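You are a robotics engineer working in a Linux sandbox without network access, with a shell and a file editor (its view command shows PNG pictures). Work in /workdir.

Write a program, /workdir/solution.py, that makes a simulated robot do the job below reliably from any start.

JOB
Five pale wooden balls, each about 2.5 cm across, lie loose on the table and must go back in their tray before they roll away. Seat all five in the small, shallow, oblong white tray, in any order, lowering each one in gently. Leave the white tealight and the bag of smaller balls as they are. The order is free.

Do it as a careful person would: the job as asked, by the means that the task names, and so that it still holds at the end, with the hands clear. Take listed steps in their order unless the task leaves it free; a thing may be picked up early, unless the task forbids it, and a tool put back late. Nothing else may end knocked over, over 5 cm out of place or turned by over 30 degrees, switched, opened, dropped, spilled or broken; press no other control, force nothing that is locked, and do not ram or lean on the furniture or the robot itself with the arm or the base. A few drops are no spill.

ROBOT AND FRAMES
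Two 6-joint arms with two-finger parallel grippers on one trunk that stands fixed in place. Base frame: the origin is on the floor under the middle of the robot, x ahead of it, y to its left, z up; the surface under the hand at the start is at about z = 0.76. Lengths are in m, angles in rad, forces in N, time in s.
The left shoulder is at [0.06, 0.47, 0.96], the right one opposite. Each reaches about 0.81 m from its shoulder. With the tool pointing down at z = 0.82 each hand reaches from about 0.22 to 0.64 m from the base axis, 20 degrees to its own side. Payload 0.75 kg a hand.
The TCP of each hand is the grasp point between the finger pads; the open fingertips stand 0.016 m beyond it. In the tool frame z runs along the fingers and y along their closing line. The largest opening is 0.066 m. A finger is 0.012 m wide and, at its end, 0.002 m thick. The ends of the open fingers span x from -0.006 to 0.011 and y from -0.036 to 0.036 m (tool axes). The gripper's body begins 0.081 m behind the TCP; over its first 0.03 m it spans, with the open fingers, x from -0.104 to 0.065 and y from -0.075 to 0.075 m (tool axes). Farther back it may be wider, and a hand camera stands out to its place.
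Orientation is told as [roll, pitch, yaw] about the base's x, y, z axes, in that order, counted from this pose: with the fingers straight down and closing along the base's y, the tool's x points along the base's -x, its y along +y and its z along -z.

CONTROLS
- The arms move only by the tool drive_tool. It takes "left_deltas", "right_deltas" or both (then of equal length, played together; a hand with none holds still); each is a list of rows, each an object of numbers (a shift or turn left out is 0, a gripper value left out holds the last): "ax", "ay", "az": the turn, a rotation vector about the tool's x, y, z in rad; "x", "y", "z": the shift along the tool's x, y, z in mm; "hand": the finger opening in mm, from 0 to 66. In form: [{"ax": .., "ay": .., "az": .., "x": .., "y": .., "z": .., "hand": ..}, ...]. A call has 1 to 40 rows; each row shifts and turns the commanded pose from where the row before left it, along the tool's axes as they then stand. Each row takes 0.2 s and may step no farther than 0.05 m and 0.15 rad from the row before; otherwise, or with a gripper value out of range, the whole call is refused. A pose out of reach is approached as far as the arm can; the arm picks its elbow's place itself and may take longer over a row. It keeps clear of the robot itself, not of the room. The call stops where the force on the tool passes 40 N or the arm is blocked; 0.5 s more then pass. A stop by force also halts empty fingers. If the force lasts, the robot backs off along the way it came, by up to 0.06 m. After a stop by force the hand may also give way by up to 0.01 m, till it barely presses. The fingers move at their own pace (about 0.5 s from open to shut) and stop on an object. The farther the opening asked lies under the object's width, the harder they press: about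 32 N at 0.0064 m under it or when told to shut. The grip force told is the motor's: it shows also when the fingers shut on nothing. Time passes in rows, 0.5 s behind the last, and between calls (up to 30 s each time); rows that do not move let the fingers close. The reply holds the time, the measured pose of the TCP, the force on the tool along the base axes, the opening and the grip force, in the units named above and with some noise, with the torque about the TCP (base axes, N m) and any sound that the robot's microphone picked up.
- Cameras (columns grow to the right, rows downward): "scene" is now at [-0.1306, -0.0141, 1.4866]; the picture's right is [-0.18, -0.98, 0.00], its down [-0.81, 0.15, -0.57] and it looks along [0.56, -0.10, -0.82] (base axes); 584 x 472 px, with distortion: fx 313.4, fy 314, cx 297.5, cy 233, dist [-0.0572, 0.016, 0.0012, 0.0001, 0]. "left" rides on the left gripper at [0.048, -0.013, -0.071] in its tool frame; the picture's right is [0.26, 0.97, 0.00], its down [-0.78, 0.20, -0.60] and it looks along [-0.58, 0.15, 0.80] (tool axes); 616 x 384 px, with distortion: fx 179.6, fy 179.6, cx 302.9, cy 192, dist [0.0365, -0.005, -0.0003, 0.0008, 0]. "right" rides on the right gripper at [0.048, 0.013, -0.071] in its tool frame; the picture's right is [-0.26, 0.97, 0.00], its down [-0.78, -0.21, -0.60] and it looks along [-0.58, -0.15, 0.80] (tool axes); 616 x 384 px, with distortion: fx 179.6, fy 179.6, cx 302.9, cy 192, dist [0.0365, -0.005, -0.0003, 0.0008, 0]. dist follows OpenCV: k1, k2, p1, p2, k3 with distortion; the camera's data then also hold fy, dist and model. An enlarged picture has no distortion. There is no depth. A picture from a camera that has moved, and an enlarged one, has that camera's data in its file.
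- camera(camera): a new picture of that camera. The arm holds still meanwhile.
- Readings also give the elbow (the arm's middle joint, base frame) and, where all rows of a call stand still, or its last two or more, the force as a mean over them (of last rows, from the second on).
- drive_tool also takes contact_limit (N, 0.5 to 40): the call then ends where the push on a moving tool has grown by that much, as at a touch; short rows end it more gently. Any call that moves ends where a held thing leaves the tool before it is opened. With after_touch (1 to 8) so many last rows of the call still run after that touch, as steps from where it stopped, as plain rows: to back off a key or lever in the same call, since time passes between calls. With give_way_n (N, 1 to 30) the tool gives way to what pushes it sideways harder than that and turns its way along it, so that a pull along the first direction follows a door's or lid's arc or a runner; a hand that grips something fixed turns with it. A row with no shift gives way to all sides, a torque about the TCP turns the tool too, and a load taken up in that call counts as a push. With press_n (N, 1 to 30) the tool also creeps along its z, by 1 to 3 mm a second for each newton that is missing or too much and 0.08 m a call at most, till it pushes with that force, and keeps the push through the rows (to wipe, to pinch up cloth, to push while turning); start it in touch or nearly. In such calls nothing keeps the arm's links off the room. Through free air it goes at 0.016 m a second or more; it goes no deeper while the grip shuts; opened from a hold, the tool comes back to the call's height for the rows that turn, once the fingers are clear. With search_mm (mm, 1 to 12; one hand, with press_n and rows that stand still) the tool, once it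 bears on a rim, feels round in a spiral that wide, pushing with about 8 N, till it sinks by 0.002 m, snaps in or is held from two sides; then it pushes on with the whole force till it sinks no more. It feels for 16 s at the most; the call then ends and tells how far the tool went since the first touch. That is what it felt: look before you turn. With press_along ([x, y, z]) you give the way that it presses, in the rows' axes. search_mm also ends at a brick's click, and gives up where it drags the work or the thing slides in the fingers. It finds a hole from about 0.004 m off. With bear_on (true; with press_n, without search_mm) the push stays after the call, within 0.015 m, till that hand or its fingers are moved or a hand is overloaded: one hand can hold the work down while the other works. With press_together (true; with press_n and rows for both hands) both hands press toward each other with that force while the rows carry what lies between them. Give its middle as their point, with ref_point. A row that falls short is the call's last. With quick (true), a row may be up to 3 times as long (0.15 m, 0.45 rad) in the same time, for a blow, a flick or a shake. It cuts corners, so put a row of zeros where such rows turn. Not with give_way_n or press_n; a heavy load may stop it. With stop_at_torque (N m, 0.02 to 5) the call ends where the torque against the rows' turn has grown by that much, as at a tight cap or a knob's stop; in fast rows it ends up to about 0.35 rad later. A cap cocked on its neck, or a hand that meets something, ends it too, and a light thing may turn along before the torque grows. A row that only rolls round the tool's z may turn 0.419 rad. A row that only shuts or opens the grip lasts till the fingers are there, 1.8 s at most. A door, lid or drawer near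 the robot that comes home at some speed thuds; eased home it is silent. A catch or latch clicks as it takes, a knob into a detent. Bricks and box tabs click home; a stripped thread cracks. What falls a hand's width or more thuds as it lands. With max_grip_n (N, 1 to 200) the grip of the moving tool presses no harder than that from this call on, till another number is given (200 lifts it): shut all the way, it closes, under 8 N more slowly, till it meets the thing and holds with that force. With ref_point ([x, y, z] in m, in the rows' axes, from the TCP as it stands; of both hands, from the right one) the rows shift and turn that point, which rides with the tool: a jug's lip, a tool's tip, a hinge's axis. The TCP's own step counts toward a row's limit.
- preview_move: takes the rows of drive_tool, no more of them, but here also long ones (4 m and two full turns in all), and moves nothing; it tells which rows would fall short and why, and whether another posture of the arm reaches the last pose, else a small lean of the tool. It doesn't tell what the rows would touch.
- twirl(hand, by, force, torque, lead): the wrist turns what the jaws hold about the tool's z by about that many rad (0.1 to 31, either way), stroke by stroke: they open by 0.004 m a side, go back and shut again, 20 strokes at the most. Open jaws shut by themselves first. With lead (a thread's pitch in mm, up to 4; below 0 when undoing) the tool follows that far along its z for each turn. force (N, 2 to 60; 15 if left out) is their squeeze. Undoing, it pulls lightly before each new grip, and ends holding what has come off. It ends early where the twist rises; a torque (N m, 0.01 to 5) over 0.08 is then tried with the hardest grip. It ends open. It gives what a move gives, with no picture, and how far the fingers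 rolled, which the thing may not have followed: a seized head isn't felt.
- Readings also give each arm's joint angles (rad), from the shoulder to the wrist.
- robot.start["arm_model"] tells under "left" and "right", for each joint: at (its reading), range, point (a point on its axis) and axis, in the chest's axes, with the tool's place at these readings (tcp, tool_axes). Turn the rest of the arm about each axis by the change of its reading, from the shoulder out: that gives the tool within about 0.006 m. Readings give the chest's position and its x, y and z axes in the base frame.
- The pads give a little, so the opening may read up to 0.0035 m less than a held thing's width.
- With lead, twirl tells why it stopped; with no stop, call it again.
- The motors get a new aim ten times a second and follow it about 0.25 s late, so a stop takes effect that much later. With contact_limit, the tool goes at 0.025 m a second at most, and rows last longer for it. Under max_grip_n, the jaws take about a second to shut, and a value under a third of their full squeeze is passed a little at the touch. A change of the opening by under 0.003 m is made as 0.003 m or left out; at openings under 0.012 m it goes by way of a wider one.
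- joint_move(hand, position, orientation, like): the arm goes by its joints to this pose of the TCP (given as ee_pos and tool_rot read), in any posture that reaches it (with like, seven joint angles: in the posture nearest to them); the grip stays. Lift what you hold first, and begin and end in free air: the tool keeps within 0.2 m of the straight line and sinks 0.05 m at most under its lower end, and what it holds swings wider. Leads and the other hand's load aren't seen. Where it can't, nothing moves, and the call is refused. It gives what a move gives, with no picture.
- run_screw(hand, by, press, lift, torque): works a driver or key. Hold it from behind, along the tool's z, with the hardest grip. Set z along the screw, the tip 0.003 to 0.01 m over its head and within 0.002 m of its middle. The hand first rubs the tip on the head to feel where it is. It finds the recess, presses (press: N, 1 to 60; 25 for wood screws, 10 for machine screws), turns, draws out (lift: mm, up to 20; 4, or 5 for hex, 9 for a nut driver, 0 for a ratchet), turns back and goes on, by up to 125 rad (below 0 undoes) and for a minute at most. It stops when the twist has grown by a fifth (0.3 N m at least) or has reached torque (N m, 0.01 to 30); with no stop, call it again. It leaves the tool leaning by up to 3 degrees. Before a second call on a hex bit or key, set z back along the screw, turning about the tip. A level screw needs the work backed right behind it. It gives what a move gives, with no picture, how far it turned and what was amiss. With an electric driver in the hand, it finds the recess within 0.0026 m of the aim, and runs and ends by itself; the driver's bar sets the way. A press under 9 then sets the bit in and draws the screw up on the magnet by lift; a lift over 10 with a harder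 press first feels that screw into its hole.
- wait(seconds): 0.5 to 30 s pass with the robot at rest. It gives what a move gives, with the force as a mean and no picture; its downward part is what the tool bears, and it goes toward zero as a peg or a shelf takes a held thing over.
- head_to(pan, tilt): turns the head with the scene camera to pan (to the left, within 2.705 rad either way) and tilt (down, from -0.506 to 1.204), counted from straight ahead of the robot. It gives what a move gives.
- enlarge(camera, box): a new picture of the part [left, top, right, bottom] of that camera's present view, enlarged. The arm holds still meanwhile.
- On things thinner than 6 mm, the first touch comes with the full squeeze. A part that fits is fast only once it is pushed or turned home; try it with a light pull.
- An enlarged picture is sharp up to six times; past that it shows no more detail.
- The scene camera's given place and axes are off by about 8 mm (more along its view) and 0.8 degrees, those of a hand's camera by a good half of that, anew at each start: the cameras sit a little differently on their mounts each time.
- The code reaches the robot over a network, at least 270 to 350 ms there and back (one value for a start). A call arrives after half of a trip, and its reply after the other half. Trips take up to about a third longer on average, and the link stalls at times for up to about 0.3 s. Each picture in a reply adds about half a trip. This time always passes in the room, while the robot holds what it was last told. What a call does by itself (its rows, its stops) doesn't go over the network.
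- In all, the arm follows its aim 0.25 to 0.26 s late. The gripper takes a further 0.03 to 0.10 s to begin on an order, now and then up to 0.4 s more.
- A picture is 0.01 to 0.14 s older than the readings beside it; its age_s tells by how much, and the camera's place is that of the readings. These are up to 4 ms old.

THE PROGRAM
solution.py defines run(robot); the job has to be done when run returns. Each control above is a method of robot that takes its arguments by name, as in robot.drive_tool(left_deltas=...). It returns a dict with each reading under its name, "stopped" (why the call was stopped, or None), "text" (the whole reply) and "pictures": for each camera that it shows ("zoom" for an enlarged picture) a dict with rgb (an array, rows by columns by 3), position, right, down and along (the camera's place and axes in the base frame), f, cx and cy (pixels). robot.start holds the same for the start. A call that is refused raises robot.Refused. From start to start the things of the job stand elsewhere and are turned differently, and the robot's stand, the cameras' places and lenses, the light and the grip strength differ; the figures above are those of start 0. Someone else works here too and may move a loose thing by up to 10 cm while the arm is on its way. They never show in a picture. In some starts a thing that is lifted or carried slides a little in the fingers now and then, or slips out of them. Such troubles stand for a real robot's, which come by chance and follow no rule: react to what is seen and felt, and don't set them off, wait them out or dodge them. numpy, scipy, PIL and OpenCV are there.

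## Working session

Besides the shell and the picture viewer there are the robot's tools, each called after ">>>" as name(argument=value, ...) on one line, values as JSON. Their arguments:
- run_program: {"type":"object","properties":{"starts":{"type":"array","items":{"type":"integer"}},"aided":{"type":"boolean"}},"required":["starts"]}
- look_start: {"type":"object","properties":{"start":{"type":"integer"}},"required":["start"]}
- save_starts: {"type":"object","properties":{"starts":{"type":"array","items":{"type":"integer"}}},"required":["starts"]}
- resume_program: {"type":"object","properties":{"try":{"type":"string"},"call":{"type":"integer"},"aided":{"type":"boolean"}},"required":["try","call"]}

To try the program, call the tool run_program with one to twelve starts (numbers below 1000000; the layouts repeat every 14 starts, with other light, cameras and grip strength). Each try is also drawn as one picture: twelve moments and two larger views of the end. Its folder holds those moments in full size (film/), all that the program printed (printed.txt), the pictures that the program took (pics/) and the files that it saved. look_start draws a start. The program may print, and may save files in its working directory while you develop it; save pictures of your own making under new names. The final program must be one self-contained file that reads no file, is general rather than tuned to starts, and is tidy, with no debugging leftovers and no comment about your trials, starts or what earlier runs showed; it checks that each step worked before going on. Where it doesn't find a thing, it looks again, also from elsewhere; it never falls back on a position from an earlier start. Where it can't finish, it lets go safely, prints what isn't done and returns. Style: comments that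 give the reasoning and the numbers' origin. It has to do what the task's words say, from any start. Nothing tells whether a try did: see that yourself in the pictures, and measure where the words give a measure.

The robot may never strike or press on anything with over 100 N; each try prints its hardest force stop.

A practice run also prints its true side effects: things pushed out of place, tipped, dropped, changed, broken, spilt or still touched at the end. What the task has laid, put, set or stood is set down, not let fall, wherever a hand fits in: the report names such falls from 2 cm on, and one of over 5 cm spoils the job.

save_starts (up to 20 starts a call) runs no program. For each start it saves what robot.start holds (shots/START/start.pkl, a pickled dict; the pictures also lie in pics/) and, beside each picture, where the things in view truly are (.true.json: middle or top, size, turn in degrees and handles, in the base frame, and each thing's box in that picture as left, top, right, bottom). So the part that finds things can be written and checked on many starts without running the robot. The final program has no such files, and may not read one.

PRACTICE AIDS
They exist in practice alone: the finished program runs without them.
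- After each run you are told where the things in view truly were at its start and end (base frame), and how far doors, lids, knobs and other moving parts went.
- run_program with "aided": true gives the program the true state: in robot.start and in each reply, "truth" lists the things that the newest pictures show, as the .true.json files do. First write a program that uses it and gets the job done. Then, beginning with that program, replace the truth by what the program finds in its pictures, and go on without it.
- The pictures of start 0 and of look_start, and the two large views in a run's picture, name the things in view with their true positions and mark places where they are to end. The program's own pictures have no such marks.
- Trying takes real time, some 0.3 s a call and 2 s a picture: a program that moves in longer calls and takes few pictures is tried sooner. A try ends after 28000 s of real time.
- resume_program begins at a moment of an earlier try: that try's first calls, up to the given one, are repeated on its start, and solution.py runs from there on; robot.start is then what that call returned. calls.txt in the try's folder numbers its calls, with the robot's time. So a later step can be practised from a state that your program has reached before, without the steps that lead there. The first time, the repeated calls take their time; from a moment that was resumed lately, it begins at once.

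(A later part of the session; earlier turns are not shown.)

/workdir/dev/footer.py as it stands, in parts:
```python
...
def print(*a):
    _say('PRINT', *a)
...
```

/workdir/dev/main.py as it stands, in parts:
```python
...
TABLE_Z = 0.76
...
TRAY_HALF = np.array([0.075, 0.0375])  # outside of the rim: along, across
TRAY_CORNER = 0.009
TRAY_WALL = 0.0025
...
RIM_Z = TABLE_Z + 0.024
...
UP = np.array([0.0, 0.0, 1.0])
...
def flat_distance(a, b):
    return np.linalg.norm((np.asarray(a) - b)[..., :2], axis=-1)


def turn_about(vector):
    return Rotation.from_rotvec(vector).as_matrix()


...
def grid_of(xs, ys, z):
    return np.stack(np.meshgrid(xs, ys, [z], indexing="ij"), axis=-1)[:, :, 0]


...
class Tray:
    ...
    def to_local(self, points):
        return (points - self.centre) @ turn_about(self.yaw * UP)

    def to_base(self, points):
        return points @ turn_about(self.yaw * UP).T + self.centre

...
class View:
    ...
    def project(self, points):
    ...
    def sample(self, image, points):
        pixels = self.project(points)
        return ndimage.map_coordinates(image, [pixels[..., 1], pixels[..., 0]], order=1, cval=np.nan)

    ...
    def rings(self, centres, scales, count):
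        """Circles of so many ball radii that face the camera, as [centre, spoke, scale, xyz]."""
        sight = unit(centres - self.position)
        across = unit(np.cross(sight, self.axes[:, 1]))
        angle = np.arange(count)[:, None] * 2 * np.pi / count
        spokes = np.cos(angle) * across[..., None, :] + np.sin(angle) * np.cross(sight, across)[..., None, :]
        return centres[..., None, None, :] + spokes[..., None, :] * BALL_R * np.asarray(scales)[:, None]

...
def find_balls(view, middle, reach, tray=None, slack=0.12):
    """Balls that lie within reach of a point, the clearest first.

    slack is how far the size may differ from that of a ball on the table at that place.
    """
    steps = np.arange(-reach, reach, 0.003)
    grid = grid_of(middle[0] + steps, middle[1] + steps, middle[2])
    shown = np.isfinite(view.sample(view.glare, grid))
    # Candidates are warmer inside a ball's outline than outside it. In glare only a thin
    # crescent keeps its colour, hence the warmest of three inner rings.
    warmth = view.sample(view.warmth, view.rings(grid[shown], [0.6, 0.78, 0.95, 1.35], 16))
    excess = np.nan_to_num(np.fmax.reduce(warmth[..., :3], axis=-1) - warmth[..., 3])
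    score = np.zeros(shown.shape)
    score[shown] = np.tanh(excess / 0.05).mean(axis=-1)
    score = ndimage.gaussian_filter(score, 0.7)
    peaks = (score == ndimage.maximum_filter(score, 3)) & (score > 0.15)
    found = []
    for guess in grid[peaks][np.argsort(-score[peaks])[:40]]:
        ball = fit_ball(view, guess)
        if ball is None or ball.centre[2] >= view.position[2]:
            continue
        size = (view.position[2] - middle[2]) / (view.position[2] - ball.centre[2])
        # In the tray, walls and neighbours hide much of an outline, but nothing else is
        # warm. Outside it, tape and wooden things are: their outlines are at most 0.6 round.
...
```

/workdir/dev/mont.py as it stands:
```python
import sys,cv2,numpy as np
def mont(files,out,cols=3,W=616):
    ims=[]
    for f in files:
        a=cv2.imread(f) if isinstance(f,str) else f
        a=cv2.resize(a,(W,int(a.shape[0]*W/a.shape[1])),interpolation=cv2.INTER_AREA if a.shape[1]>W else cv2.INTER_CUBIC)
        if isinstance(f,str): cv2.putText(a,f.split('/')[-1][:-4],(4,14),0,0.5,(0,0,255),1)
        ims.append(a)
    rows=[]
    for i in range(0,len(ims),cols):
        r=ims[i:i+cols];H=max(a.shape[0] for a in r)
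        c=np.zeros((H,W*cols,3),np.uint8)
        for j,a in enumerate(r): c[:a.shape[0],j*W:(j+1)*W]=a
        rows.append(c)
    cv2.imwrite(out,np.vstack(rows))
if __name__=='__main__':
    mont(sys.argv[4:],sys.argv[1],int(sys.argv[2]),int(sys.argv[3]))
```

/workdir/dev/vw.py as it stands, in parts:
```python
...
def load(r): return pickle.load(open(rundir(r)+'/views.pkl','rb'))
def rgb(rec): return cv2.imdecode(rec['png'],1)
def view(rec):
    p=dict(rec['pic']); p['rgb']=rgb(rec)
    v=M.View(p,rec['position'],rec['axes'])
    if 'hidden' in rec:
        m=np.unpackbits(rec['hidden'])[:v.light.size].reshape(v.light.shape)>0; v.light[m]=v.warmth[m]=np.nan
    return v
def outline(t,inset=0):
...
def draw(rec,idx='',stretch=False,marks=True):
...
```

View /workdir/dev/a.png

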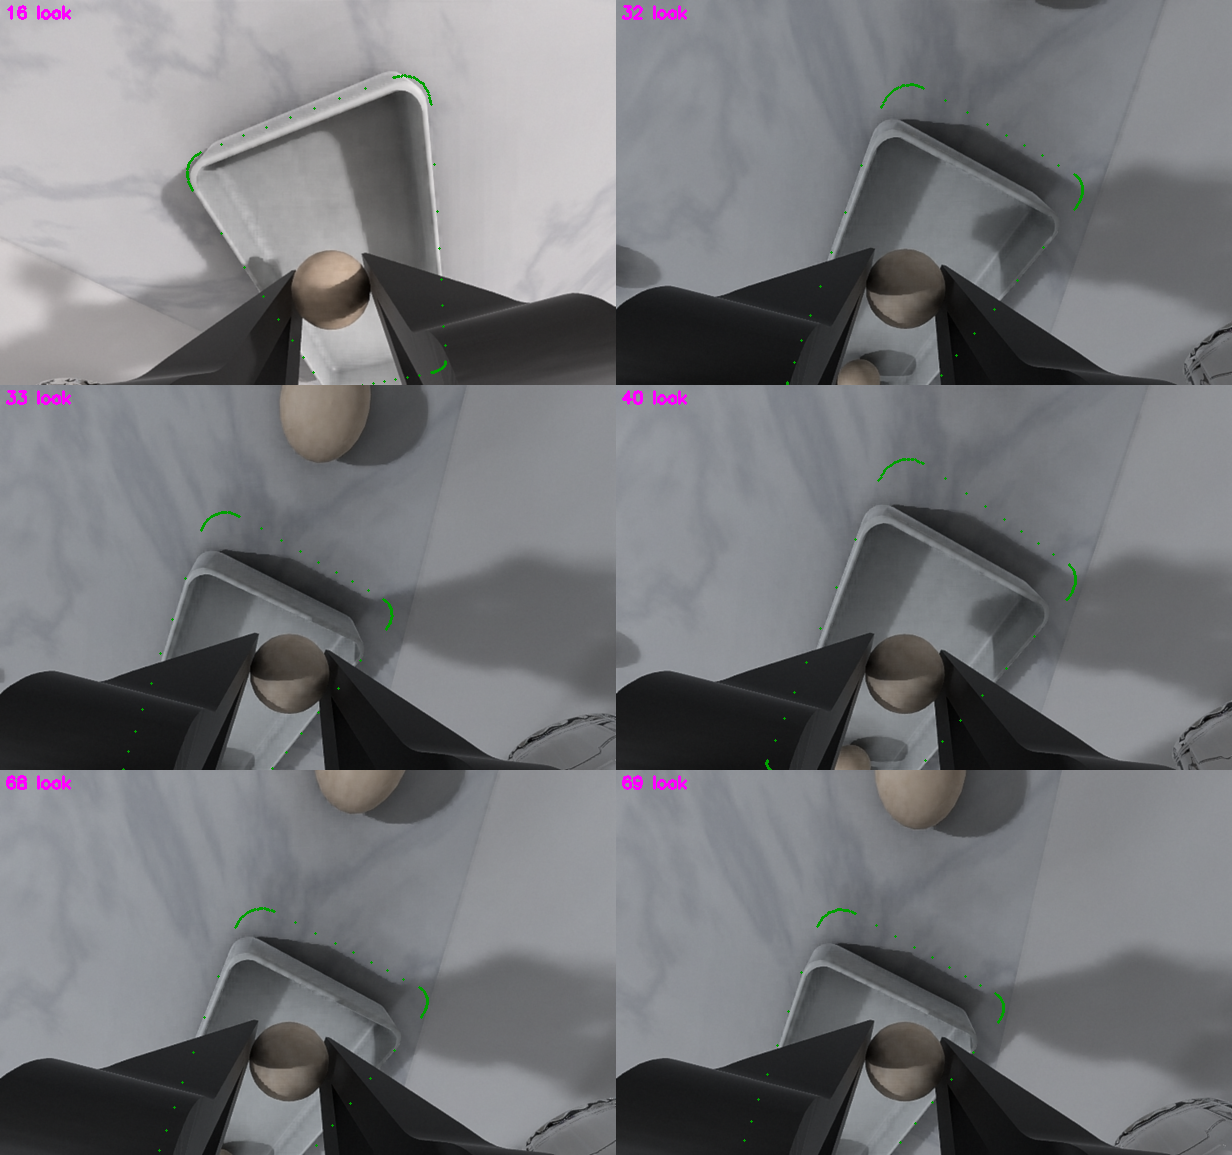

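View /workdir/tmp.png

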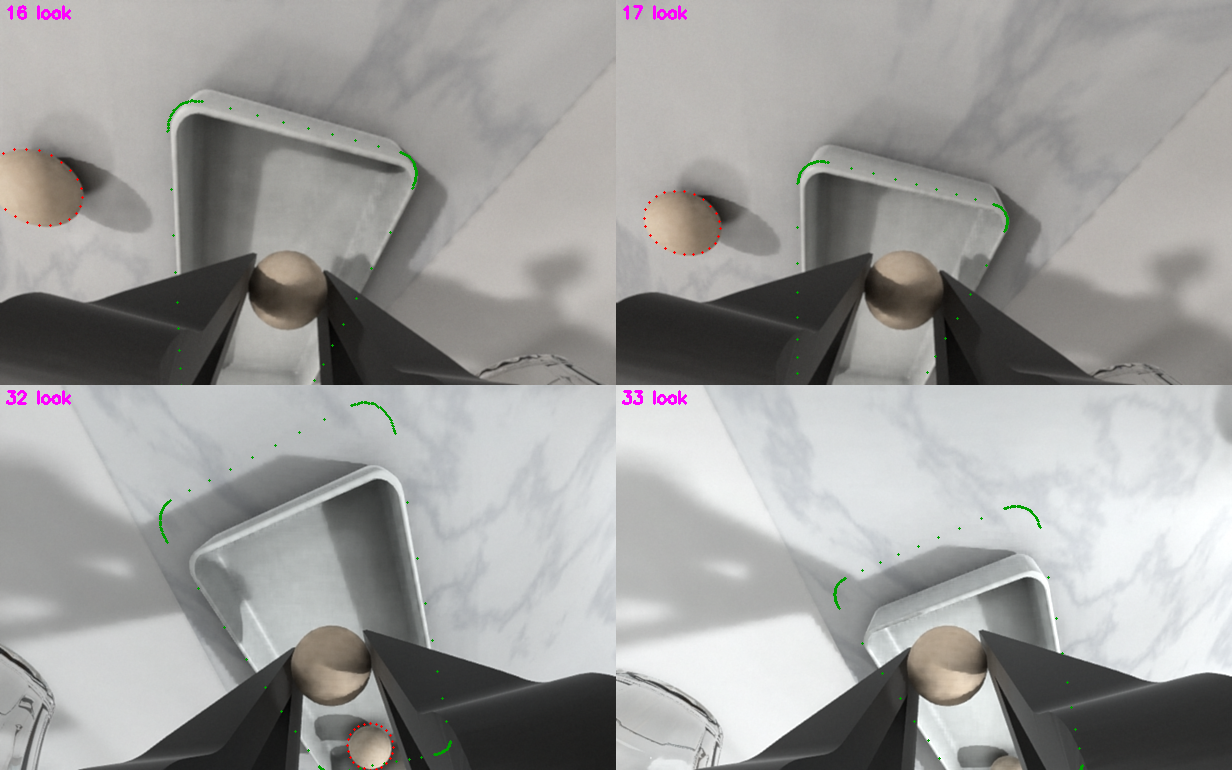

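```bash
cd /workdir/dev; cat > t17.py <<'EOF'
from vw import *
ims=[]
for run,i in (('011_start50',16),('011_start41',17),('010_start52',109),('011_start19',7),('011_start25',30),('011_start40',45)):
    V=load(run); rec=V[i]; v=view(rec)
    c=[c for c in rec['calls'] if c[0]=='refine_tray']
    if not c: continue
    t=M.Tray(**c[0][3][0])
    im=cv2.resize(np.ascontiguousarray(rgb(rec)[...,::-1]),None,fx=2,fy=2,interpolation=cv2.INTER_CUBIC)
    for pts,col in ((outline(t),(0,160,0)),(outline(t,0.0025),(255,0,0)),(outline(t)-[0,0,0.024],(0,0,255))):
        for p in v.project(pts): cv2.circle(im,tuple(int(2*x+0.5) for x in p),1,col,-1)
    c=v.project(t.centre)*2; 
    p=v.project(outline(t))*2; p=p[(p[:,1]<600)&(p[:,1]>0)]; x0=int(np.clip(p[:,0].mean()-350,0,im.shape[1]-700)); y0=int(np.clip(p[:,1].min()-90,0,im.shape[0]-440))
    ims.append(im[y0:y0+440,x0:x0+700])
mont(ims,'/workdir/tmp.png',2,700)
EOF
python3 t17.py
```

```text
(no output)
```

View /workdir/tmp.png

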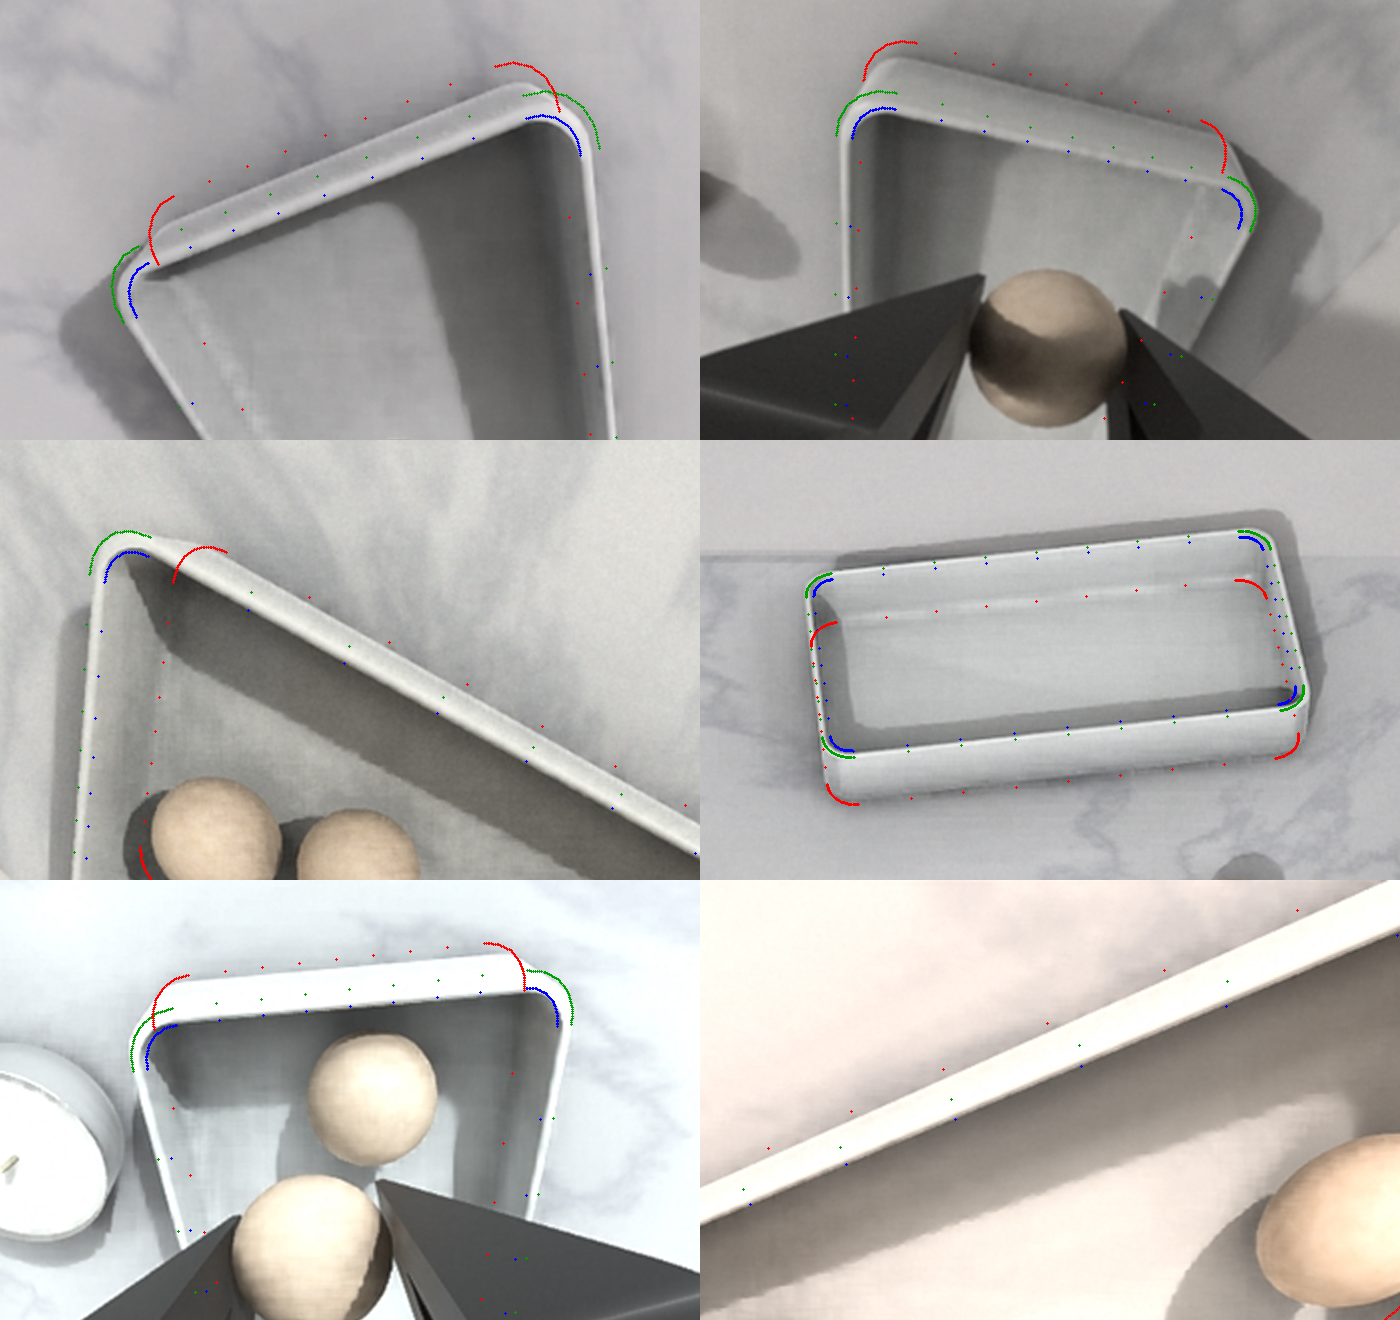

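```bash
cd /workdir/dev; cat > mkset.py <<'EOF'
# collect tray views (hand and head) from runs into small pickles
from vw import *
import os
os.makedirs('set',exist_ok=True)
for d in sorted(glob.glob('/workdir/runs/01*')+glob.glob('/workdir/runs/0[2-9]*')):
    name=os.path.basename(d)
    if not os.path.exists(d+'/views.pkl') or os.path.exists(f'set/{name}.pkl'): continue
    V=pickle.load(open(d+'/views.pkl','rb')); out=[]
    for i,r in enumerate(V):
        r['id']=(name,i); r['truth'].pop('raw',None)
        if any(c[0]=='search_tray' for c in r['calls']): out.append(r)
    pickle.dump(out,open(f'set/{name}.pkl','wb')); print(name,len(out),sum('hidden' in r for r in out))
EOF
python3 mkset.py; cat > t18.py <<'EOF'
from vw import *
import resource,tracemalloc,time
V=pickle.load(open('set/011_start19.pkl','rb'))
print('base MB',resource.getrusage(0).ru_maxrss/1024)
def T(x): return M.Tray(**x) if isinstance(x,dict) else x
for rec in (V[1],V[4],V[5]):
  v=view(rec)
  for name,a,k,r in rec['calls']:
    tracemalloc.start(); t=time.time(); getattr(M,name)(v,*[T(x) for x in a],**k); print(name,tracemalloc.get_traced_memory()[1]>>20,'MB',round(time.time()-t,2)); tracemalloc.stop()
print('max MB',resource.getrusage(0).ru_maxrss/1024)
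EOF
python3 t18.py
```

```text
010_start30 45 10
010_start31 40 10
010_start42 45 10
010_start52 57 12
010_start57 40 10
010_start7 45 10
011_start11 40 10
011_start16 51 11
011_start19 40 10
011_start23 40 10
011_start25 40 10
011_start27 47 12
011_start38 50 10
011_start40 40 10
011_start41 47 12
011_start50 115 25
base MB 104.640625
search_tray 13 MB 0.67
find_tealight 20 MB 0.03
find_balls 198 MB 0.52
search_tray 4 MB 0.04
refine_tray 0 MB 0.03
find_balls 24 MB 0.04
search_tray 7 MB 0.06
refine_tray 0 MB 0.02
find_balls 23 MB 0.03
max MB 314.15625
```

```bash
cd /workdir/dev; python3 - <<'EOF'
s=open('main.py').read()
old=s[s.index("    shown = np.isfinite(view.sample(view.glare, grid))"):s.index("    score = ndimage.gaussian_filter(score, 0.7)")]
new='''    # Candidates are warmer inside a ball's outline than outside it. In glare only a thin
    # crescent keeps its colour, hence the warmest of three inner rings.
    score = np.zeros(grid.shape[:2])
    for index, line in enumerate(grid):
        warmth = view.sample(view.warmth, view.rings(line, [0.6, 0.78, 0.95, 1.35], 16))
        excess = np.nan_to_num(np.fmax.reduce(warmth[..., :3], axis=-1) - warmth[..., 3])
        score[index] = np.tanh(excess / 0.05).mean(axis=-1)
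'''
s=s.replace(old,new); open('main.py','w').write(s)
EOF
python3 t18.py
cat > tray2.py <<'EOF'
from main import *
P=dict(k=0.12,base=0.25,w=0.0022,foot=0.001,wi=0.5)
def rim_stretches(spacing=0.005):
    for k in range(8):
        normal=turn_about(k*np.pi/4*UP)[:,0]; tangent=np.cross(UP,normal)
        inner=np.append(TRAY_HALF-TRAY_CORNER,0)
        middle=np.sign(normal.round(3))*inner+normal*(TRAY_CORNER-TRAY_WALL/2)
        half=0.0025 if k%2 else np.abs(tangent)@inner
        yield normal, middle+np.outer(np.linspace(-half,half,round(2*half/spacing)+1),tangent)
def ev(inner,top,outer):
    return P['wi']*np.tanh((top-inner)/P['k'])+(1-P['wi'])*np.tanh((top-outer)/P['k'])
def search(view,middle,reach,yaws):
    step=max(0.001,reach/120)
    pad=int(np.linalg.norm(TRAY_HALF)/step)+1
    steps=np.arange(-reach-pad*step,reach+pad*step,step)
    grid=grid_of(middle[0]+steps,middle[1]+steps,middle[2])
    top,ground=(view.sample(view.light,grid+dz*UP).astype(np.float32) for dz in (0,TABLE_Z-RIM_Z))
    to_camera=(view.position-grid).astype(np.float32)
    size=len(grid)-2*pad; best=(-9,None); S=list(rim_stretches(0.008)); N=sum(len(p) for _,p in S)
    def moved(image,by): return cv2.warpAffine(image,np.array([[1,0,-by[1]/step],[0,1,-by[0]/step]]),image.shape)
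    for yaw in yaws:
        turn=turn_about(yaw*UP); score=np.zeros((size,size),np.float32)
        for normal,points in S:
            n=turn@normal
            outer=np.where(to_camera@n.astype(np.float32)>0,moved(ground,n*(TRAY_WALL/2+P['foot'])),moved(top,n*P['w']))
            found=np.nan_to_num(ev(moved(top,-n*P['w']),top,outer)-P['base'])
            part=sum(found[i:i+size,j:j+size] for i,j in np.round(points@turn.T/step).astype(int)[:,:2]+pad)
            score+=ndimage.maximum_filter(part,2)
        i,j=np.unravel_index(score.argmax(),score.shape)
        if score[i,j]/N>best[0]: best=(score[i,j]/N,Tray(grid[i+pad,j+pad],yaw))
    return best
def refine(view,tray,play):
    S=list(rim_stretches(0.004)); points=np.vstack([p for _,p in S]); sides=np.concatenate([[k]*len(p) for k,(_,p) in enumerate(S)]); normals=np.array([S[k][0] for k in sides])
    def posed(c):
        s=c*play; return Tray(tray.centre+s[:3],tray.yaw+s[3])
    def evidence(c):
        t=posed(c); rim,out=t.to_base(points),normals@turn_about(t.yaw*UP).T
        outside=(np.sum(out*(view.position-rim),axis=1)>0)[:,None]
        outer=np.where(outside,rim+(TRAY_WALL/2+P['foot'])*out+(TABLE_Z-RIM_Z)*UP,rim+P['w']*out)
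        return ev(*view.sample(view.light,np.stack([rim-P['w']*out,rim,outer])))
    c=minimize(lambda c:c@c-np.nansum(evidence(c)-P['base']),np.zeros(4),method="Nelder-Mead",options=dict(initial_simplex=np.vstack([np.zeros(4),0.3*np.eye(4)]),xatol=0.02,fatol=0.05)).x
    f=evidence(c)
    return posed(c),[f[(sides==k)&np.isfinite(f)] for k in range(8)]
EOF
cat > t19.py <<'EOF'
from vw import *
import tray2 as N, time
for a in sys.argv[1:]:
    if '=' in a: N.P[a.split('=')[0]]=float(a.split('=')[1])
rows=[]; ims=[]
for f in sorted(glob.glob('set/*.pkl')):
    for rec in pickle.load(open(f,'rb')):
        if 'hidden' not in rec: continue
        v=view(rec); a=[c for c in rec['calls'] if c[0]=='search_tray'][0][1]; old=M.Tray(**[c for c in rec['calls'] if c[0]=='refine_tray'][0][3][0])
        reach=max(a[1],0.03); yaws=np.mean(a[2])+np.radians(range(-10,11,2))
        sc,t=N.search(v,a[0],reach,yaws); t,ev=N.refine(v,t,[0.004,0.004,0.002,0.03])
        pos,ax=rec['tool']; ball=pos+ax@rec['held']
        d=(t.to_local(ball)-old.to_local(ball))*1000
        T=rec['truth']['ball tray']; true=M.Tray(np.array(T[0]),np.radians(T[1])+np.pi*round((t.yaw-np.radians(T[1]))/np.pi))
        e=(t.to_local(ball)-true.to_local(ball))*1000
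        m=[(len(x),round(float(x.mean()),2)) if len(x) else (0,0) for x in ev]
        endbest=max([x.mean() for x in (ev[0],ev[4]) if len(x)>=5] or [0]); longbest=max([x.mean() for x in (ev[2],ev[6]) if len(x)>=5] or [0])
        rows.append((sc,endbest,longbest,a[1],np.concatenate(ev).mean(),*d[:2]))
        if np.abs(d[:2]).max()>2.5 or 'all' in sys.argv or (a[1]>0.01 and min(endbest,longbest)<0.45):
            print(rec['id'],a[1],'%.2f'%sc,'d',d[:2].round(1),'e',e[:2].round(1),m)
            im=draw(rec,rec['id'])
            for p in v.project(outline(t)): cv2.circle(im,tuple(int(x) for x in p),1,(255,0,0),-1)
            ims.append(im)
R=np.array(rows); print(len(R)); print('pct',np.percentile(R,[0,2,10,50,90,100],axis=0))
pickle.dump(ims,open('ims.pkl','wb'))
EOF
time python3 t19.py
```

```text
base MB 104.359375
search_tray 13 MB 0.65
find_tealight 20 MB 0.03
find_balls 2 MB 0.42
search_tray 4 MB 0.04
refine_tray 0 MB 0.03
find_balls 0 MB 0.06
search_tray 7 MB 0.06
refine_tray 0 MB 0.02
find_balls 1 MB 0.06
max MB 134.1875
('010_start30', 31) 0.007 0.17 d [ 3.8 -0.5] e [ 7.9 -1.8] [(0, 0), (1, 0.57), (17, 0.95), (0, 0), (0, 0), (0, 0), (20, 0.63), (1, 0.45)]
('010_start52', 45) 0.007 0.20 d [-31.5  -0.3] e [-28.4  -5. ] [(0, 0), (0, 0), (17, 0.96), (1, 0.88), (0, 0), (0, 0), (23, 0.79), (0, 0)]
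('010_start57', 17) 0.007 0.21 d [-22.2  -0.2] e [-14.8  -1.8] [(0, 0), (0, 0), (16, 0.89), (2, 0.44), (3, 0.43), (0, 0), (16, 0.98), (0, 0)]
('010_start57', 62) 0.007 0.18 d [-15.1  -0.1] e [-19.8  -1. ] [(0, 0), (0, 0), (20, 0.85), (0, 0), (0, 0), (0, 0), (17, 0.98), (0, 0)]
('011_start11', 34) 0.007 0.13 d [11.2  0.3] e [ 2.5 -2.7] [(0, 0), (0, 0), (16, 0.82), (0, 0), (0, 0), (0, 0), (19, 0.58), (1, 0.62)]
('011_start11', 47) 0.05 0.11 d [-1.1  5.6] e [-2.1 -2.8] [(5, -0.01), (2, -0.02), (14, 0.04), (2, 0.06), (15, 0.86), (2, 0.76), (9, 0.95), (0, 0)]
('011_start16', 31) 0.007 0.18 d [-9.4 -0.4] e [-8.7 -1.1] [(0, 0), (0, 0), (19, 0.94), (0, 0), (0, 0), (0, 0), (22, 0.66), (0, 0)]
('011_start16', 58) 0.05 0.28 d [ 0.1 -6. ] e [-1.9 -1.5] [(1, -0.0), (2, 0.8), (28, 0.99), (2, 0.97), (15, 0.82), (2, 0.55), (7, 0.04), (0, 0)]
('011_start25', 31) 0.007 0.13 d [-25.9   0.3] e [-26.9  -2.5] [(2, 0.01), (0, 0), (17, 0.79), (0, 0), (0, 0), (0, 0), (22, 0.57), (0, 0)]
('011_start25', 44) 0.05 0.10 d [0. 5.] e [-1.7 -2. ] [(2, 0.03), (0, 0), (13, -0.08), (2, -0.01), (15, 0.76), (2, 0.61), (10, 0.91), (0, 0)]
('011_start38', 17) 0.007 0.16 d [-3.8  0.1] e [-4.4 -2.7] [(0, 0), (0, 0), (18, 0.86), (1, 0.28), (0, 0), (1, 0.55), (21, 0.67), (0, 0)]
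('011_start38', 48) 0.007 0.21 d [-28.1  -0.1] e [-28.2  -4. ] [(0, 0), (0, 0), (19, 0.9), (1, 0.84), (0, 0), (1, 0.9), (23, 0.74), (0, 0)]
('011_start40', 31) 0.007 0.19 d [-3.9 -0.5] e [-3.3 -0.1] [(0, 0), (0, 0), (17, 0.96), (1, 0.64), (0, 0), (0, 0), (22, 0.72), (0, 0)]
('011_start41', 32) 0.05 0.26 d [-14.4   0.2] e [-5.5 -1.5] [(0, 0), (0, 0), (13, 0.98), (2, 0.98), (15, 0.99), (2, 0.97), (14, 0.77), (0, 0)]
('011_start41', 33) 0.007 0.14 d [-20.8   0.1] e [-6.4 -0.6] [(0, 0), (0, 0), (6, 0.94), (2, 0.96), (11, 0.7), (2, 0.21), (10, 0.71), (0, 0)]
('011_start50', 32) 0.05 0.22 d [11.7 -0.4] e [-6.  -0.3] [(15, 0.9), (2, 0.97), (9, 0.99), (0, 0), (0, 0), (0, 0), (8, 0.71), (2, 0.75)]
('011_start50', 33) 0.007 0.17 d [17.9 -0.1] e [-5.1 -0.7] [(15, 0.69), (2, 0.94), (8, 0.94), (0, 0), (0, 0), (0, 0), (9, 0.74), (2, 0.41)]
('011_start50', 40) 0.05 0.22 d [14.   0.4] e [-5.9 -0.7] [(15, 0.9), (2, 0.93), (10, 0.98), (0, 0), (0, 0), (0, 0), (9, 0.66), (2, 0.82)]
('011_start50', 41) 0.007 0.13 d [18. -0.] e [-5.1 -0.3] [(9, 0.75), (2, 0.94), (6, 0.95), (0, 0), (0, 0), (0, 0), (8, 0.76), (1, 0.03)]
('011_start50', 60) 0.05 0.23 d [11.5 -0. ] e [-5.  -0.2] [(15, 0.91), (2, 0.98), (10, 0.99), (0, 0), (0, 0), (0, 0), (8, 0.73), (2, 0.86)]
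('011_start50', 61) 0.007 0.19 d [16.9 -0.1] e [-3.9  0.1] [(15, 0.7), (2, 0.99), (8, 0.96), (0, 0), (0, 0), (0, 0), (10, 0.69), (2, 0.91)]
('011_start50', 68) 0.05 0.16 d [14.5 -0.2] e [-4.6 -1.2] [(15, 0.7), (2, 0.99), (6, 0.99), (0, 0), (0, 0), (0, 0), (4, 0.58), (2, 0.88)]
('011_start50', 69) 0.007 0.16 d [17.3 -0.5] e [-4.  -0.7] [(11, 0.74), (2, 0.97), (7, 0.97), (0, 0), (0, 0), (0, 0), (10, 0.72), (1, -0.0)]
('011_start50', 88) 0.05 0.18 d [13.7 -0.2] e [-4.7 -0.4] [(15, 0.84), (2, 0.96), (7, 0.98), (0, 0), (0, 0), (0, 0), (6, 0.76), (2, 0.88)]
('011_start50', 89) 0.007 0.14 d [17.9 -1. ] e [-3.9 -1. ] [(9, 0.72), (2, 0.98), (6, 0.96), (0, 0), (0, 0), (0, 0), (10, 0.74), (1, -0.02)]
('011_start50', 96) 0.05 0.17 d [14.  -0.3] e [-4.8 -1.3] [(15, 0.76), (2, 0.98), (6, 0.99), (0, 0), (0, 0), (0, 0), (5, 0.67), (2, 0.78)]
('011_start50', 97) 0.007 0.14 d [17.3  0.8] e [-3.5 -0.3] [(8, 0.84), (2, 0.98), (6, 0.97), (0, 0), (0, 0), (0, 0), (10, 0.74), (1, 0.05)]
('011_start50', 116) 0.05 0.19 d [15.5  0.4] e [-4.  -0.1] [(15, 0.75), (2, 0.97), (7, 0.99), (0, 0), (0, 0), (0, 0), (7, 0.82), (2, 0.95)]
('011_start50', 117) 0.007 0.15 d [17.  -0.4] e [-3.2 -0.7] [(7, 0.96), (2, 0.98), (7, 0.98), (0, 0), (0, 0), (0, 0), (10, 0.76), (0, 0)]
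('011_start50', 124) 0.05 0.15 d [17.6  0.4] e [-4.7 -0.9] [(15, 0.54), (2, 0.96), (5, 0.99), (0, 0), (0, 0), (0, 0), (4, 0.76), (2, 0.92)]
182
pct [[  0.0953  -0.0578   0.5811   0.007    0.4701 -31.4906  -6.0181]
 [  0.1289   0.       0.7735   0.007    0.6005 -21.3205  -0.6302]
 [  0.1593   0.       0.8885   0.007    0.72    -0.9712  -0.423 ]
 [  0.2507   0.906    0.9676   0.05     0.8399   0.0787  -0.0119]
 [  0.3302   0.994    0.9912   0.05     0.9271   1.2299   0.514 ]
 [  0.4023   0.9972   0.9991   0.05     0.975   17.9894   5.6131]]
real	0m22.078s
user	0m21.943s
sys	0m0.312s
```

```bash
cd /workdir/dev; python3 -c "
import pickle; from mont import mont
I=pickle.load(open('ims.pkl','rb')); mont([I[k] for k in (5,7,9,13,15,29)],'/workdir/tmp.png',2,616)"
```

```text
(no output)
```

View /workdir/tmp.png

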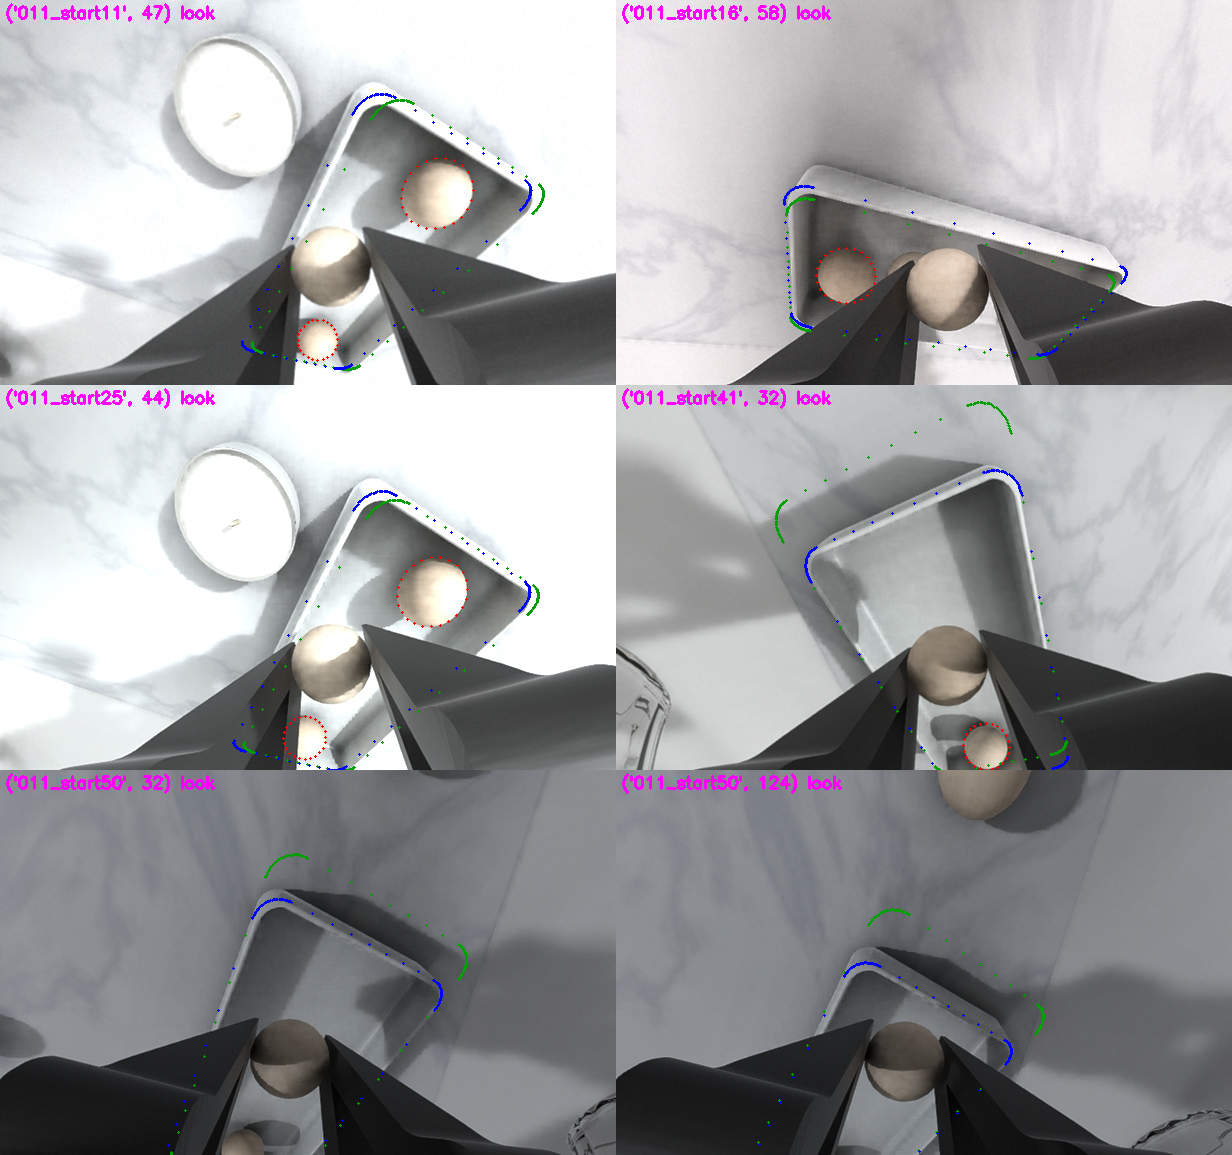

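```bash
cd /workdir/dev; cat > t20.py <<'EOF'
from vw import *
import tray2 as N, time
for a in sys.argv[1:]:
    if '=' in a: N.P[a.split('=')[0]]=float(a.split('=')[1])
for f in sorted(glob.glob('set/*.pkl')):
    S=[r for r in pickle.load(open(f,'rb')) if 'hidden' not in r]; out=[]
    t0=time.time()
    for rec in S[:5]+S[-5:]:
        v=view(rec); c=[c for c in rec['calls'] if c[0]=='search_tray'][0]; a=c[1]
        sc,t=N.search(v,*a); T=rec['truth']['ball tray']
        good=M.flat_distance(t.centre,np.array(T[0]))<0.03 and abs((np.degrees(t.yaw)-T[1]+90)%180-90)<6
        s=f"{'T' if good else 'f'}{sc:.2f}/{c[3][0]:.2f}"
        if a[1]<0.05:
            t,ev=N.refine(v,t,[0.004,0.004,0,0.03]); old=M.Tray(**[c for c in rec['calls'] if c[0]=='refine_tray'][0][3][0])
            s+=f" d{((t.centre-old.centre)[:2]*1000).round(1)} |"
        out.append(s)
    print(f[4:-4],' '.join(out),round(time.time()-t0,1))
EOF
python3 t20.py
```

```text
010_start30 f0.00/0.36 f0.07/0.36 T0.38/0.81 f0.01/0.17 T0.59/0.95 d[-0.2 -0.1] | f0.00/0.35 f0.10/0.37 T0.44/0.81 f0.01/0.17 T0.63/0.96 d[ 0.  -0.1] | 9.8
010_start31 f0.00/0.34 T0.17/0.37 T0.47/0.85 f0.02/0.17 T0.53/0.92 d[-0.2  0.1] | f0.00/0.34 T0.41/0.74 T0.52/0.89 f0.01/0.17 T0.60/0.97 d[-0.1  0. ] | 9.4
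010_start42 f0.04/0.22 f0.03/0.31 T0.49/0.88 f0.03/0.20 T0.58/0.98 d[-0.4  0.1] | f0.04/0.22 f0.03/0.31 T0.48/0.83 f0.01/0.21 T0.59/0.97 d[-0.1 -0. ] | 9.5
010_start52 f0.10/0.31 T0.44/0.88 f0.03/0.23 f0.04/0.21 T0.51/0.97 d[-0.3  0. ] | f0.10/0.32 T0.44/0.85 f0.02/0.23 f0.04/0.15 T0.62/1.01 d[-0.2  0.2] | 8.6
010_start57 f0.07/0.36 f0.02/0.26 T0.33/0.56 T0.33/0.59 T0.45/0.71 d[ 0.2 -0.1] | f0.07/0.37 f0.02/0.26 T0.49/0.81 T0.48/0.80 T0.62/0.94 d[ 0.1 -0.2] | 9.8
010_start7 f0.12/0.31 f0.02/0.26 T0.52/0.88 f0.05/0.16 T0.64/0.97 d[ 0.2 -0.1] | f0.12/0.31 f0.03/0.27 T0.54/0.91 f0.06/0.13 T0.62/0.97 d[ 0.1 -0.1] | 11.5
011_start11 f0.05/0.30 f0.07/0.40 T0.42/0.64 f0.07/0.22 T0.46/0.61 d[-0.1  0.3] | f0.05/0.31 f0.05/0.39 T0.48/0.81 f0.07/0.22 T0.50/0.63 d[-0.2  0.2] | 9.8
011_start16 f0.00/0.38 f0.06/0.33 T0.28/0.65 f0.02/0.19 T0.31/0.59 d[-0.7 -5. ] | f0.00/0.38 f0.11/0.33 T0.40/0.81 f0.02/0.17 T0.39/0.84 d[-0.3 -0.6] | 10.1
011_start19 f0.08/0.24 T0.43/0.82 T0.44/0.81 f0.11/0.20 T0.51/0.93 d[0.2 1.3] | f0.08/0.24 T0.44/0.85 T0.43/0.77 f0.10/0.20 T0.49/0.91 d[0.1 0.8] | 9.8
011_start23 f0.08/0.22 T0.17/0.40 T0.54/0.97 f0.08/0.20 T0.62/1.00 d[0.3 0.1] | f0.08/0.22 T0.15/0.44 T0.54/0.97 f0.08/0.20 T0.60/0.99 d[0.2 0.1] | 8.3
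011_start25 f0.06/0.22 f0.06/0.31 T0.53/0.88 f0.11/0.21 T0.59/0.94 d[ 0.3 -0.4] | f0.06/0.22 f0.05/0.32 T0.57/0.93 f0.11/0.20 T0.61/0.95 d[ 0.1 -0.2] | 10.1
011_start27 f0.16/0.25 T0.49/0.91 T0.47/0.90 f0.07/0.21 T0.56/0.98 d[ 0.2 -0.2] | f0.16/0.25 T0.46/0.84 T0.47/0.88 f0.07/0.16 T0.62/1.00 d[0.2 0. ] | 10.8
011_start38 f0.03/0.28 T0.46/0.85 f0.03/0.26 f0.04/0.20 T0.58/1.00 d[0.1 0.1] | f0.03/0.28 T0.58/0.96 f0.02/0.26 f0.05/0.18 T0.67/1.01 d[0.1 0.1] | 10.6
011_start40 f0.12/0.28 T0.43/0.81 f0.08/0.24 f0.05/0.14 T0.48/0.78 d[0.4 0.1] | f0.12/0.28 T0.41/0.78 f0.12/0.29 f0.05/0.14 T0.43/0.86 d[ 0.3 -0.5] | 10.4
011_start41 f0.12/0.19 T0.51/0.87 T0.52/0.93 f0.09/0.16 T0.45/0.83 d[ 0.4 -0.2] | f0.12/0.19 T0.50/0.84 T0.51/0.92 f0.09/0.16 T0.44/0.80 d[ 0.2 -0.7] | 9.8
011_start50 f0.09/0.21 T0.51/0.86 T0.52/0.86 f0.06/0.19 T0.59/0.94 d[0.4 0. ] | f0.09/0.20 T0.54/0.93 T0.55/0.92 f0.05/0.20 T0.58/0.97 d[0.2 0.1] | 9.6
```

```bash
cd /workdir/dev; cat > t21.py <<'EOF'
from vw import *
import tray2 as N
for f in sorted(glob.glob('set/*.pkl')):
    E=[];O=[]
    for rec in pickle.load(open(f,'rb')):
        c=[c for c in rec['calls'] if c[0]=='search_tray'][0]; a=c[1]
        if 'hidden' in rec or a[1]>0.05: continue
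        v=view(rec); sc,t=N.search(v,*a); T=rec['truth']['ball tray']
        t,ev=N.refine(v,t,[0.004,0.004,0,0.03]); old=M.Tray(**[c for c in rec['calls'] if c[0]=='refine_tray'][0][3][0])
        E.append((t.centre-T[0])[:2]*1000); O.append((old.centre-T[0])[:2]*1000)
    E=np.array(E);O=np.array(O)
    print(f[4:-4],'new',np.median(E,0).round(1),np.ptp(E,axis=0).round(1),'old',np.median(O,0).round(1),np.ptp(O,axis=0).round(1))
EOF
python3 t21.py
```

```text
010_start30 new [-18.   -5.8] [1.  0.3] old [-18.   -5.8] [1.  0.4]
010_start31 new [-17.6  -2.9] [0.8 1.1] old [-17.4  -3. ] [1.  1.2]
010_start42 new [-17.1  -5.9] [1.  0.7] old [-16.9  -5.9] [1.  0.8]
010_start52 new [-5.2 -9.2] [1.  0.6] old [-5.  -9.2] [0.9 0.6]
010_start57 new [ 0.5 -4.6] [0.4 0.5] old [ 0.5 -4.3] [0.3 0.5]
010_start7 new [ 8.9 -5. ] [0.7 0.4] old [ 8.6 -4.9] [0.8 0.5]
011_start11 new [-14.2  -6. ] [0.9 0.6] old [-14.   -6.3] [1.  0.6]
011_start16 new [-18.1  14.4] [0.9 4.8] old [-17.7  14.9] [0.8 0.6]
011_start19 new [13.9  3.7] [0.7 0.2] old [13.7  2.7] [0.7 2.4]
011_start23 new [ 5.6 -9.5] [0.9 0.8] old [ 5.3 -9.6] [0.8 0.9]
011_start25 new [9.  4.4] [0.6 0.5] old [8.9 4.7] [0.7 0.6]
011_start27 new [ 6.3 -1.8] [0.7 0.5] old [ 6.  -1.7] [0.8 0.6]
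011_start38 new [-8.2  9. ] [0.6 0.8] old [-8.2  8.8] [0.6 1. ]
011_start40 new [10.9  7.1] [0.7 1.3] old [10.5  7.1] [1.  1.4]
011_start41 new [4.8 0.2] [0.9 1. ] old [4.4 0.7] [0.9 0.7]
011_start50 new [  6.8 -22. ] [0.9 1.1] old [  6.5 -22. ] [0.8 1. ]
```

```bash
cd /workdir/dev; cat > t22.py <<'EOF'
from vw import *
import tray2 as N
ims=[]
for f,k in (('011_start16',0),('011_start11',0)):
  R=[r for r in pickle.load(open(f'set/{f}.pkl','rb')) if 'hidden' not in r and [c for c in r['calls'] if c[0]=='search_tray'][0][1][1]<0.05]
  for rec in (R[0],R[-1]):
    v=view(rec); a=[c for c in rec['calls'] if c[0]=='search_tray'][0][1]
    sc,t=N.search(v,*a); t,ev=N.refine(v,t,[0.004,0.004,0,0.03]); print(sc,[round(float(x.mean()),2) for x in ev])
    im=draw(rec,rec['id'])
    for p in v.project(outline(t)): cv2.circle(im,tuple(int(x) for x in p),1,(255,0,0),-1)
    ims.append(im)
mont(ims,'/workdir/tmp.png',2,616)
EOF
python3 t22.py
```

```text
0.30633533 [0.85, 0.72, 0.81, -0.48, -0.17, -0.35, 0.47, 0.43]
0.39147282 [-0.24, -0.45, 0.89, 0.93, 0.86, 0.86, 0.73, -0.03]
0.46081918 [0.07, -0.03, 0.92, 0.96, 1.0, 0.99, 0.86, -0.41]
0.5036221 [0.05, 0.03, 0.95, 0.97, 1.0, 0.98, 0.97, -0.41]
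```

View /workdir/tmp.png

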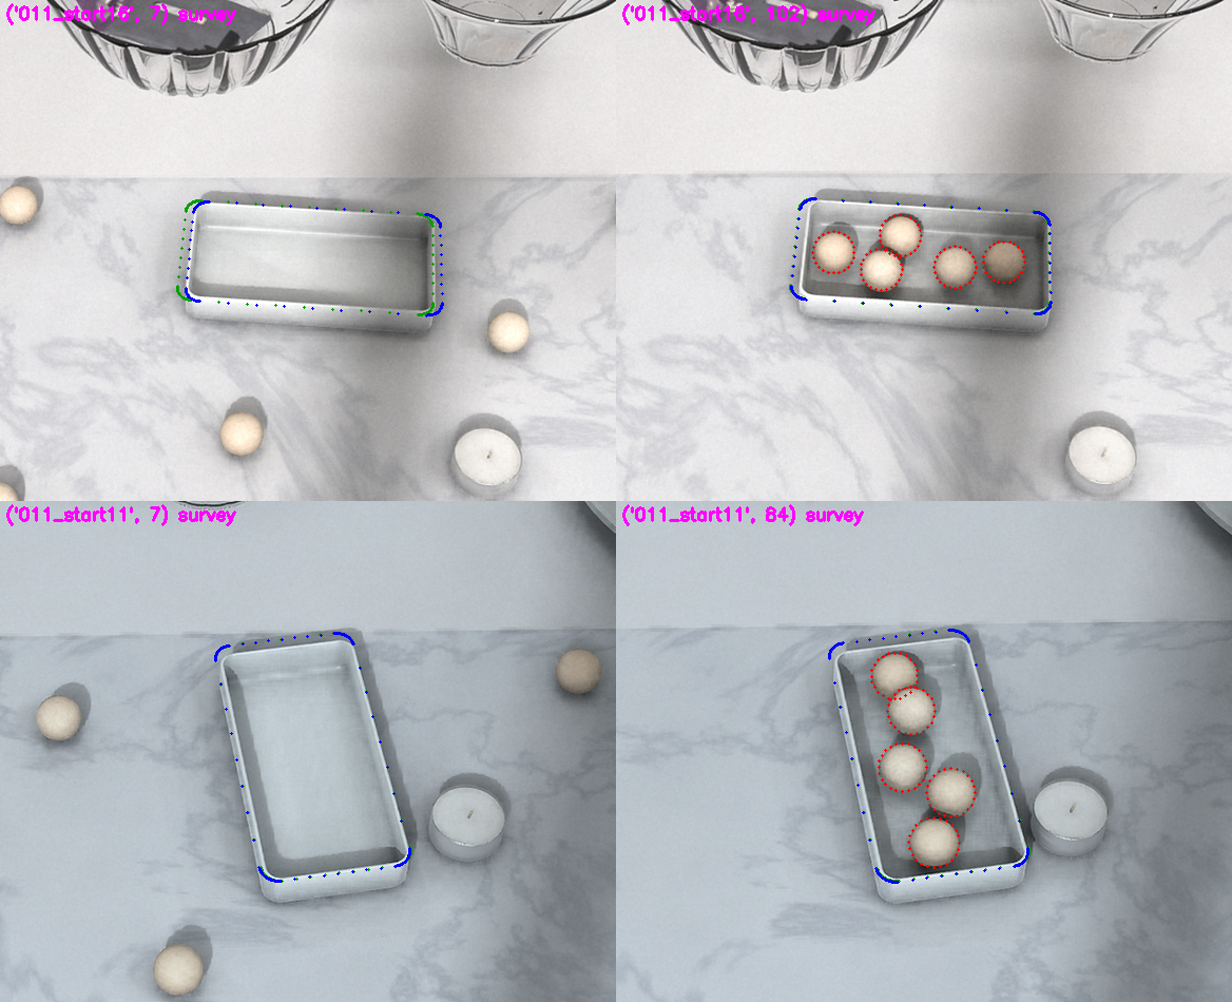

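```bash
cd /workdir/dev; cat > t23.py <<'EOF'
from vw import *
import tray2 as N
from scipy import ndimage
R=[]
for f in sorted(glob.glob('set/*.pkl')):
    rec=[r for r in pickle.load(open(f,'rb')) if 'hidden' not in r and [c for c in r['calls'] if c[0]=='search_tray'][0][1][1]<0.05][0]
    v=view(rec); t=M.Tray(**[c for c in rec['calls'] if c[0]=='refine_tray'][0][3][0]); pos=[]
    for axis in (0,1):
        for s in (1,-1):
            d=np.arange(-0.008,0.008,0.0001); al=np.linspace(-1,1,15)*(M.TRAY_HALF[1-axis]-0.012)
            P=np.zeros((len(d),len(al),3)); P[...,axis]=s*(M.TRAY_HALF[axis]+d)[:,None]; P[...,1-axis]=al
            prof=v.sample(v.light,t.to_base(P)).mean(1)
            ridge=np.minimum(prof-np.roll(prof,15),prof-np.roll(prof,-15))[15:-15]
            pos.append((M.TRAY_HALF[axis]+d[15+ridge.argmax()])*1000)
    R.append((pos[0]+pos[1],pos[2]+pos[3])); print(f[4:-4],np.round(R[-1],1))
print(np.median(R,0))
EOF
python3 t23.py
```

```text
010_start30 [147.8  72.2]
010_start31 [147.9  72.2]
010_start42 [146.8  72. ]
010_start52 [146.1  71.6]
010_start57 [148.6  72.8]
010_start7 [147.7  73.2]
011_start11 [143.   71.4]
011_start16 [144.7  70.9]
011_start19 [150.3  74.4]
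011_start23 [149.3  74.2]
011_start25 [148.9  73.4]
011_start27 [148.7  73.4]
011_start38 [148.7  73.2]
011_start40 [151.1  75.1]
011_start41 [150.5  74.3]
011_start50 [148.6  74.3]
[148.6  73.2]
```

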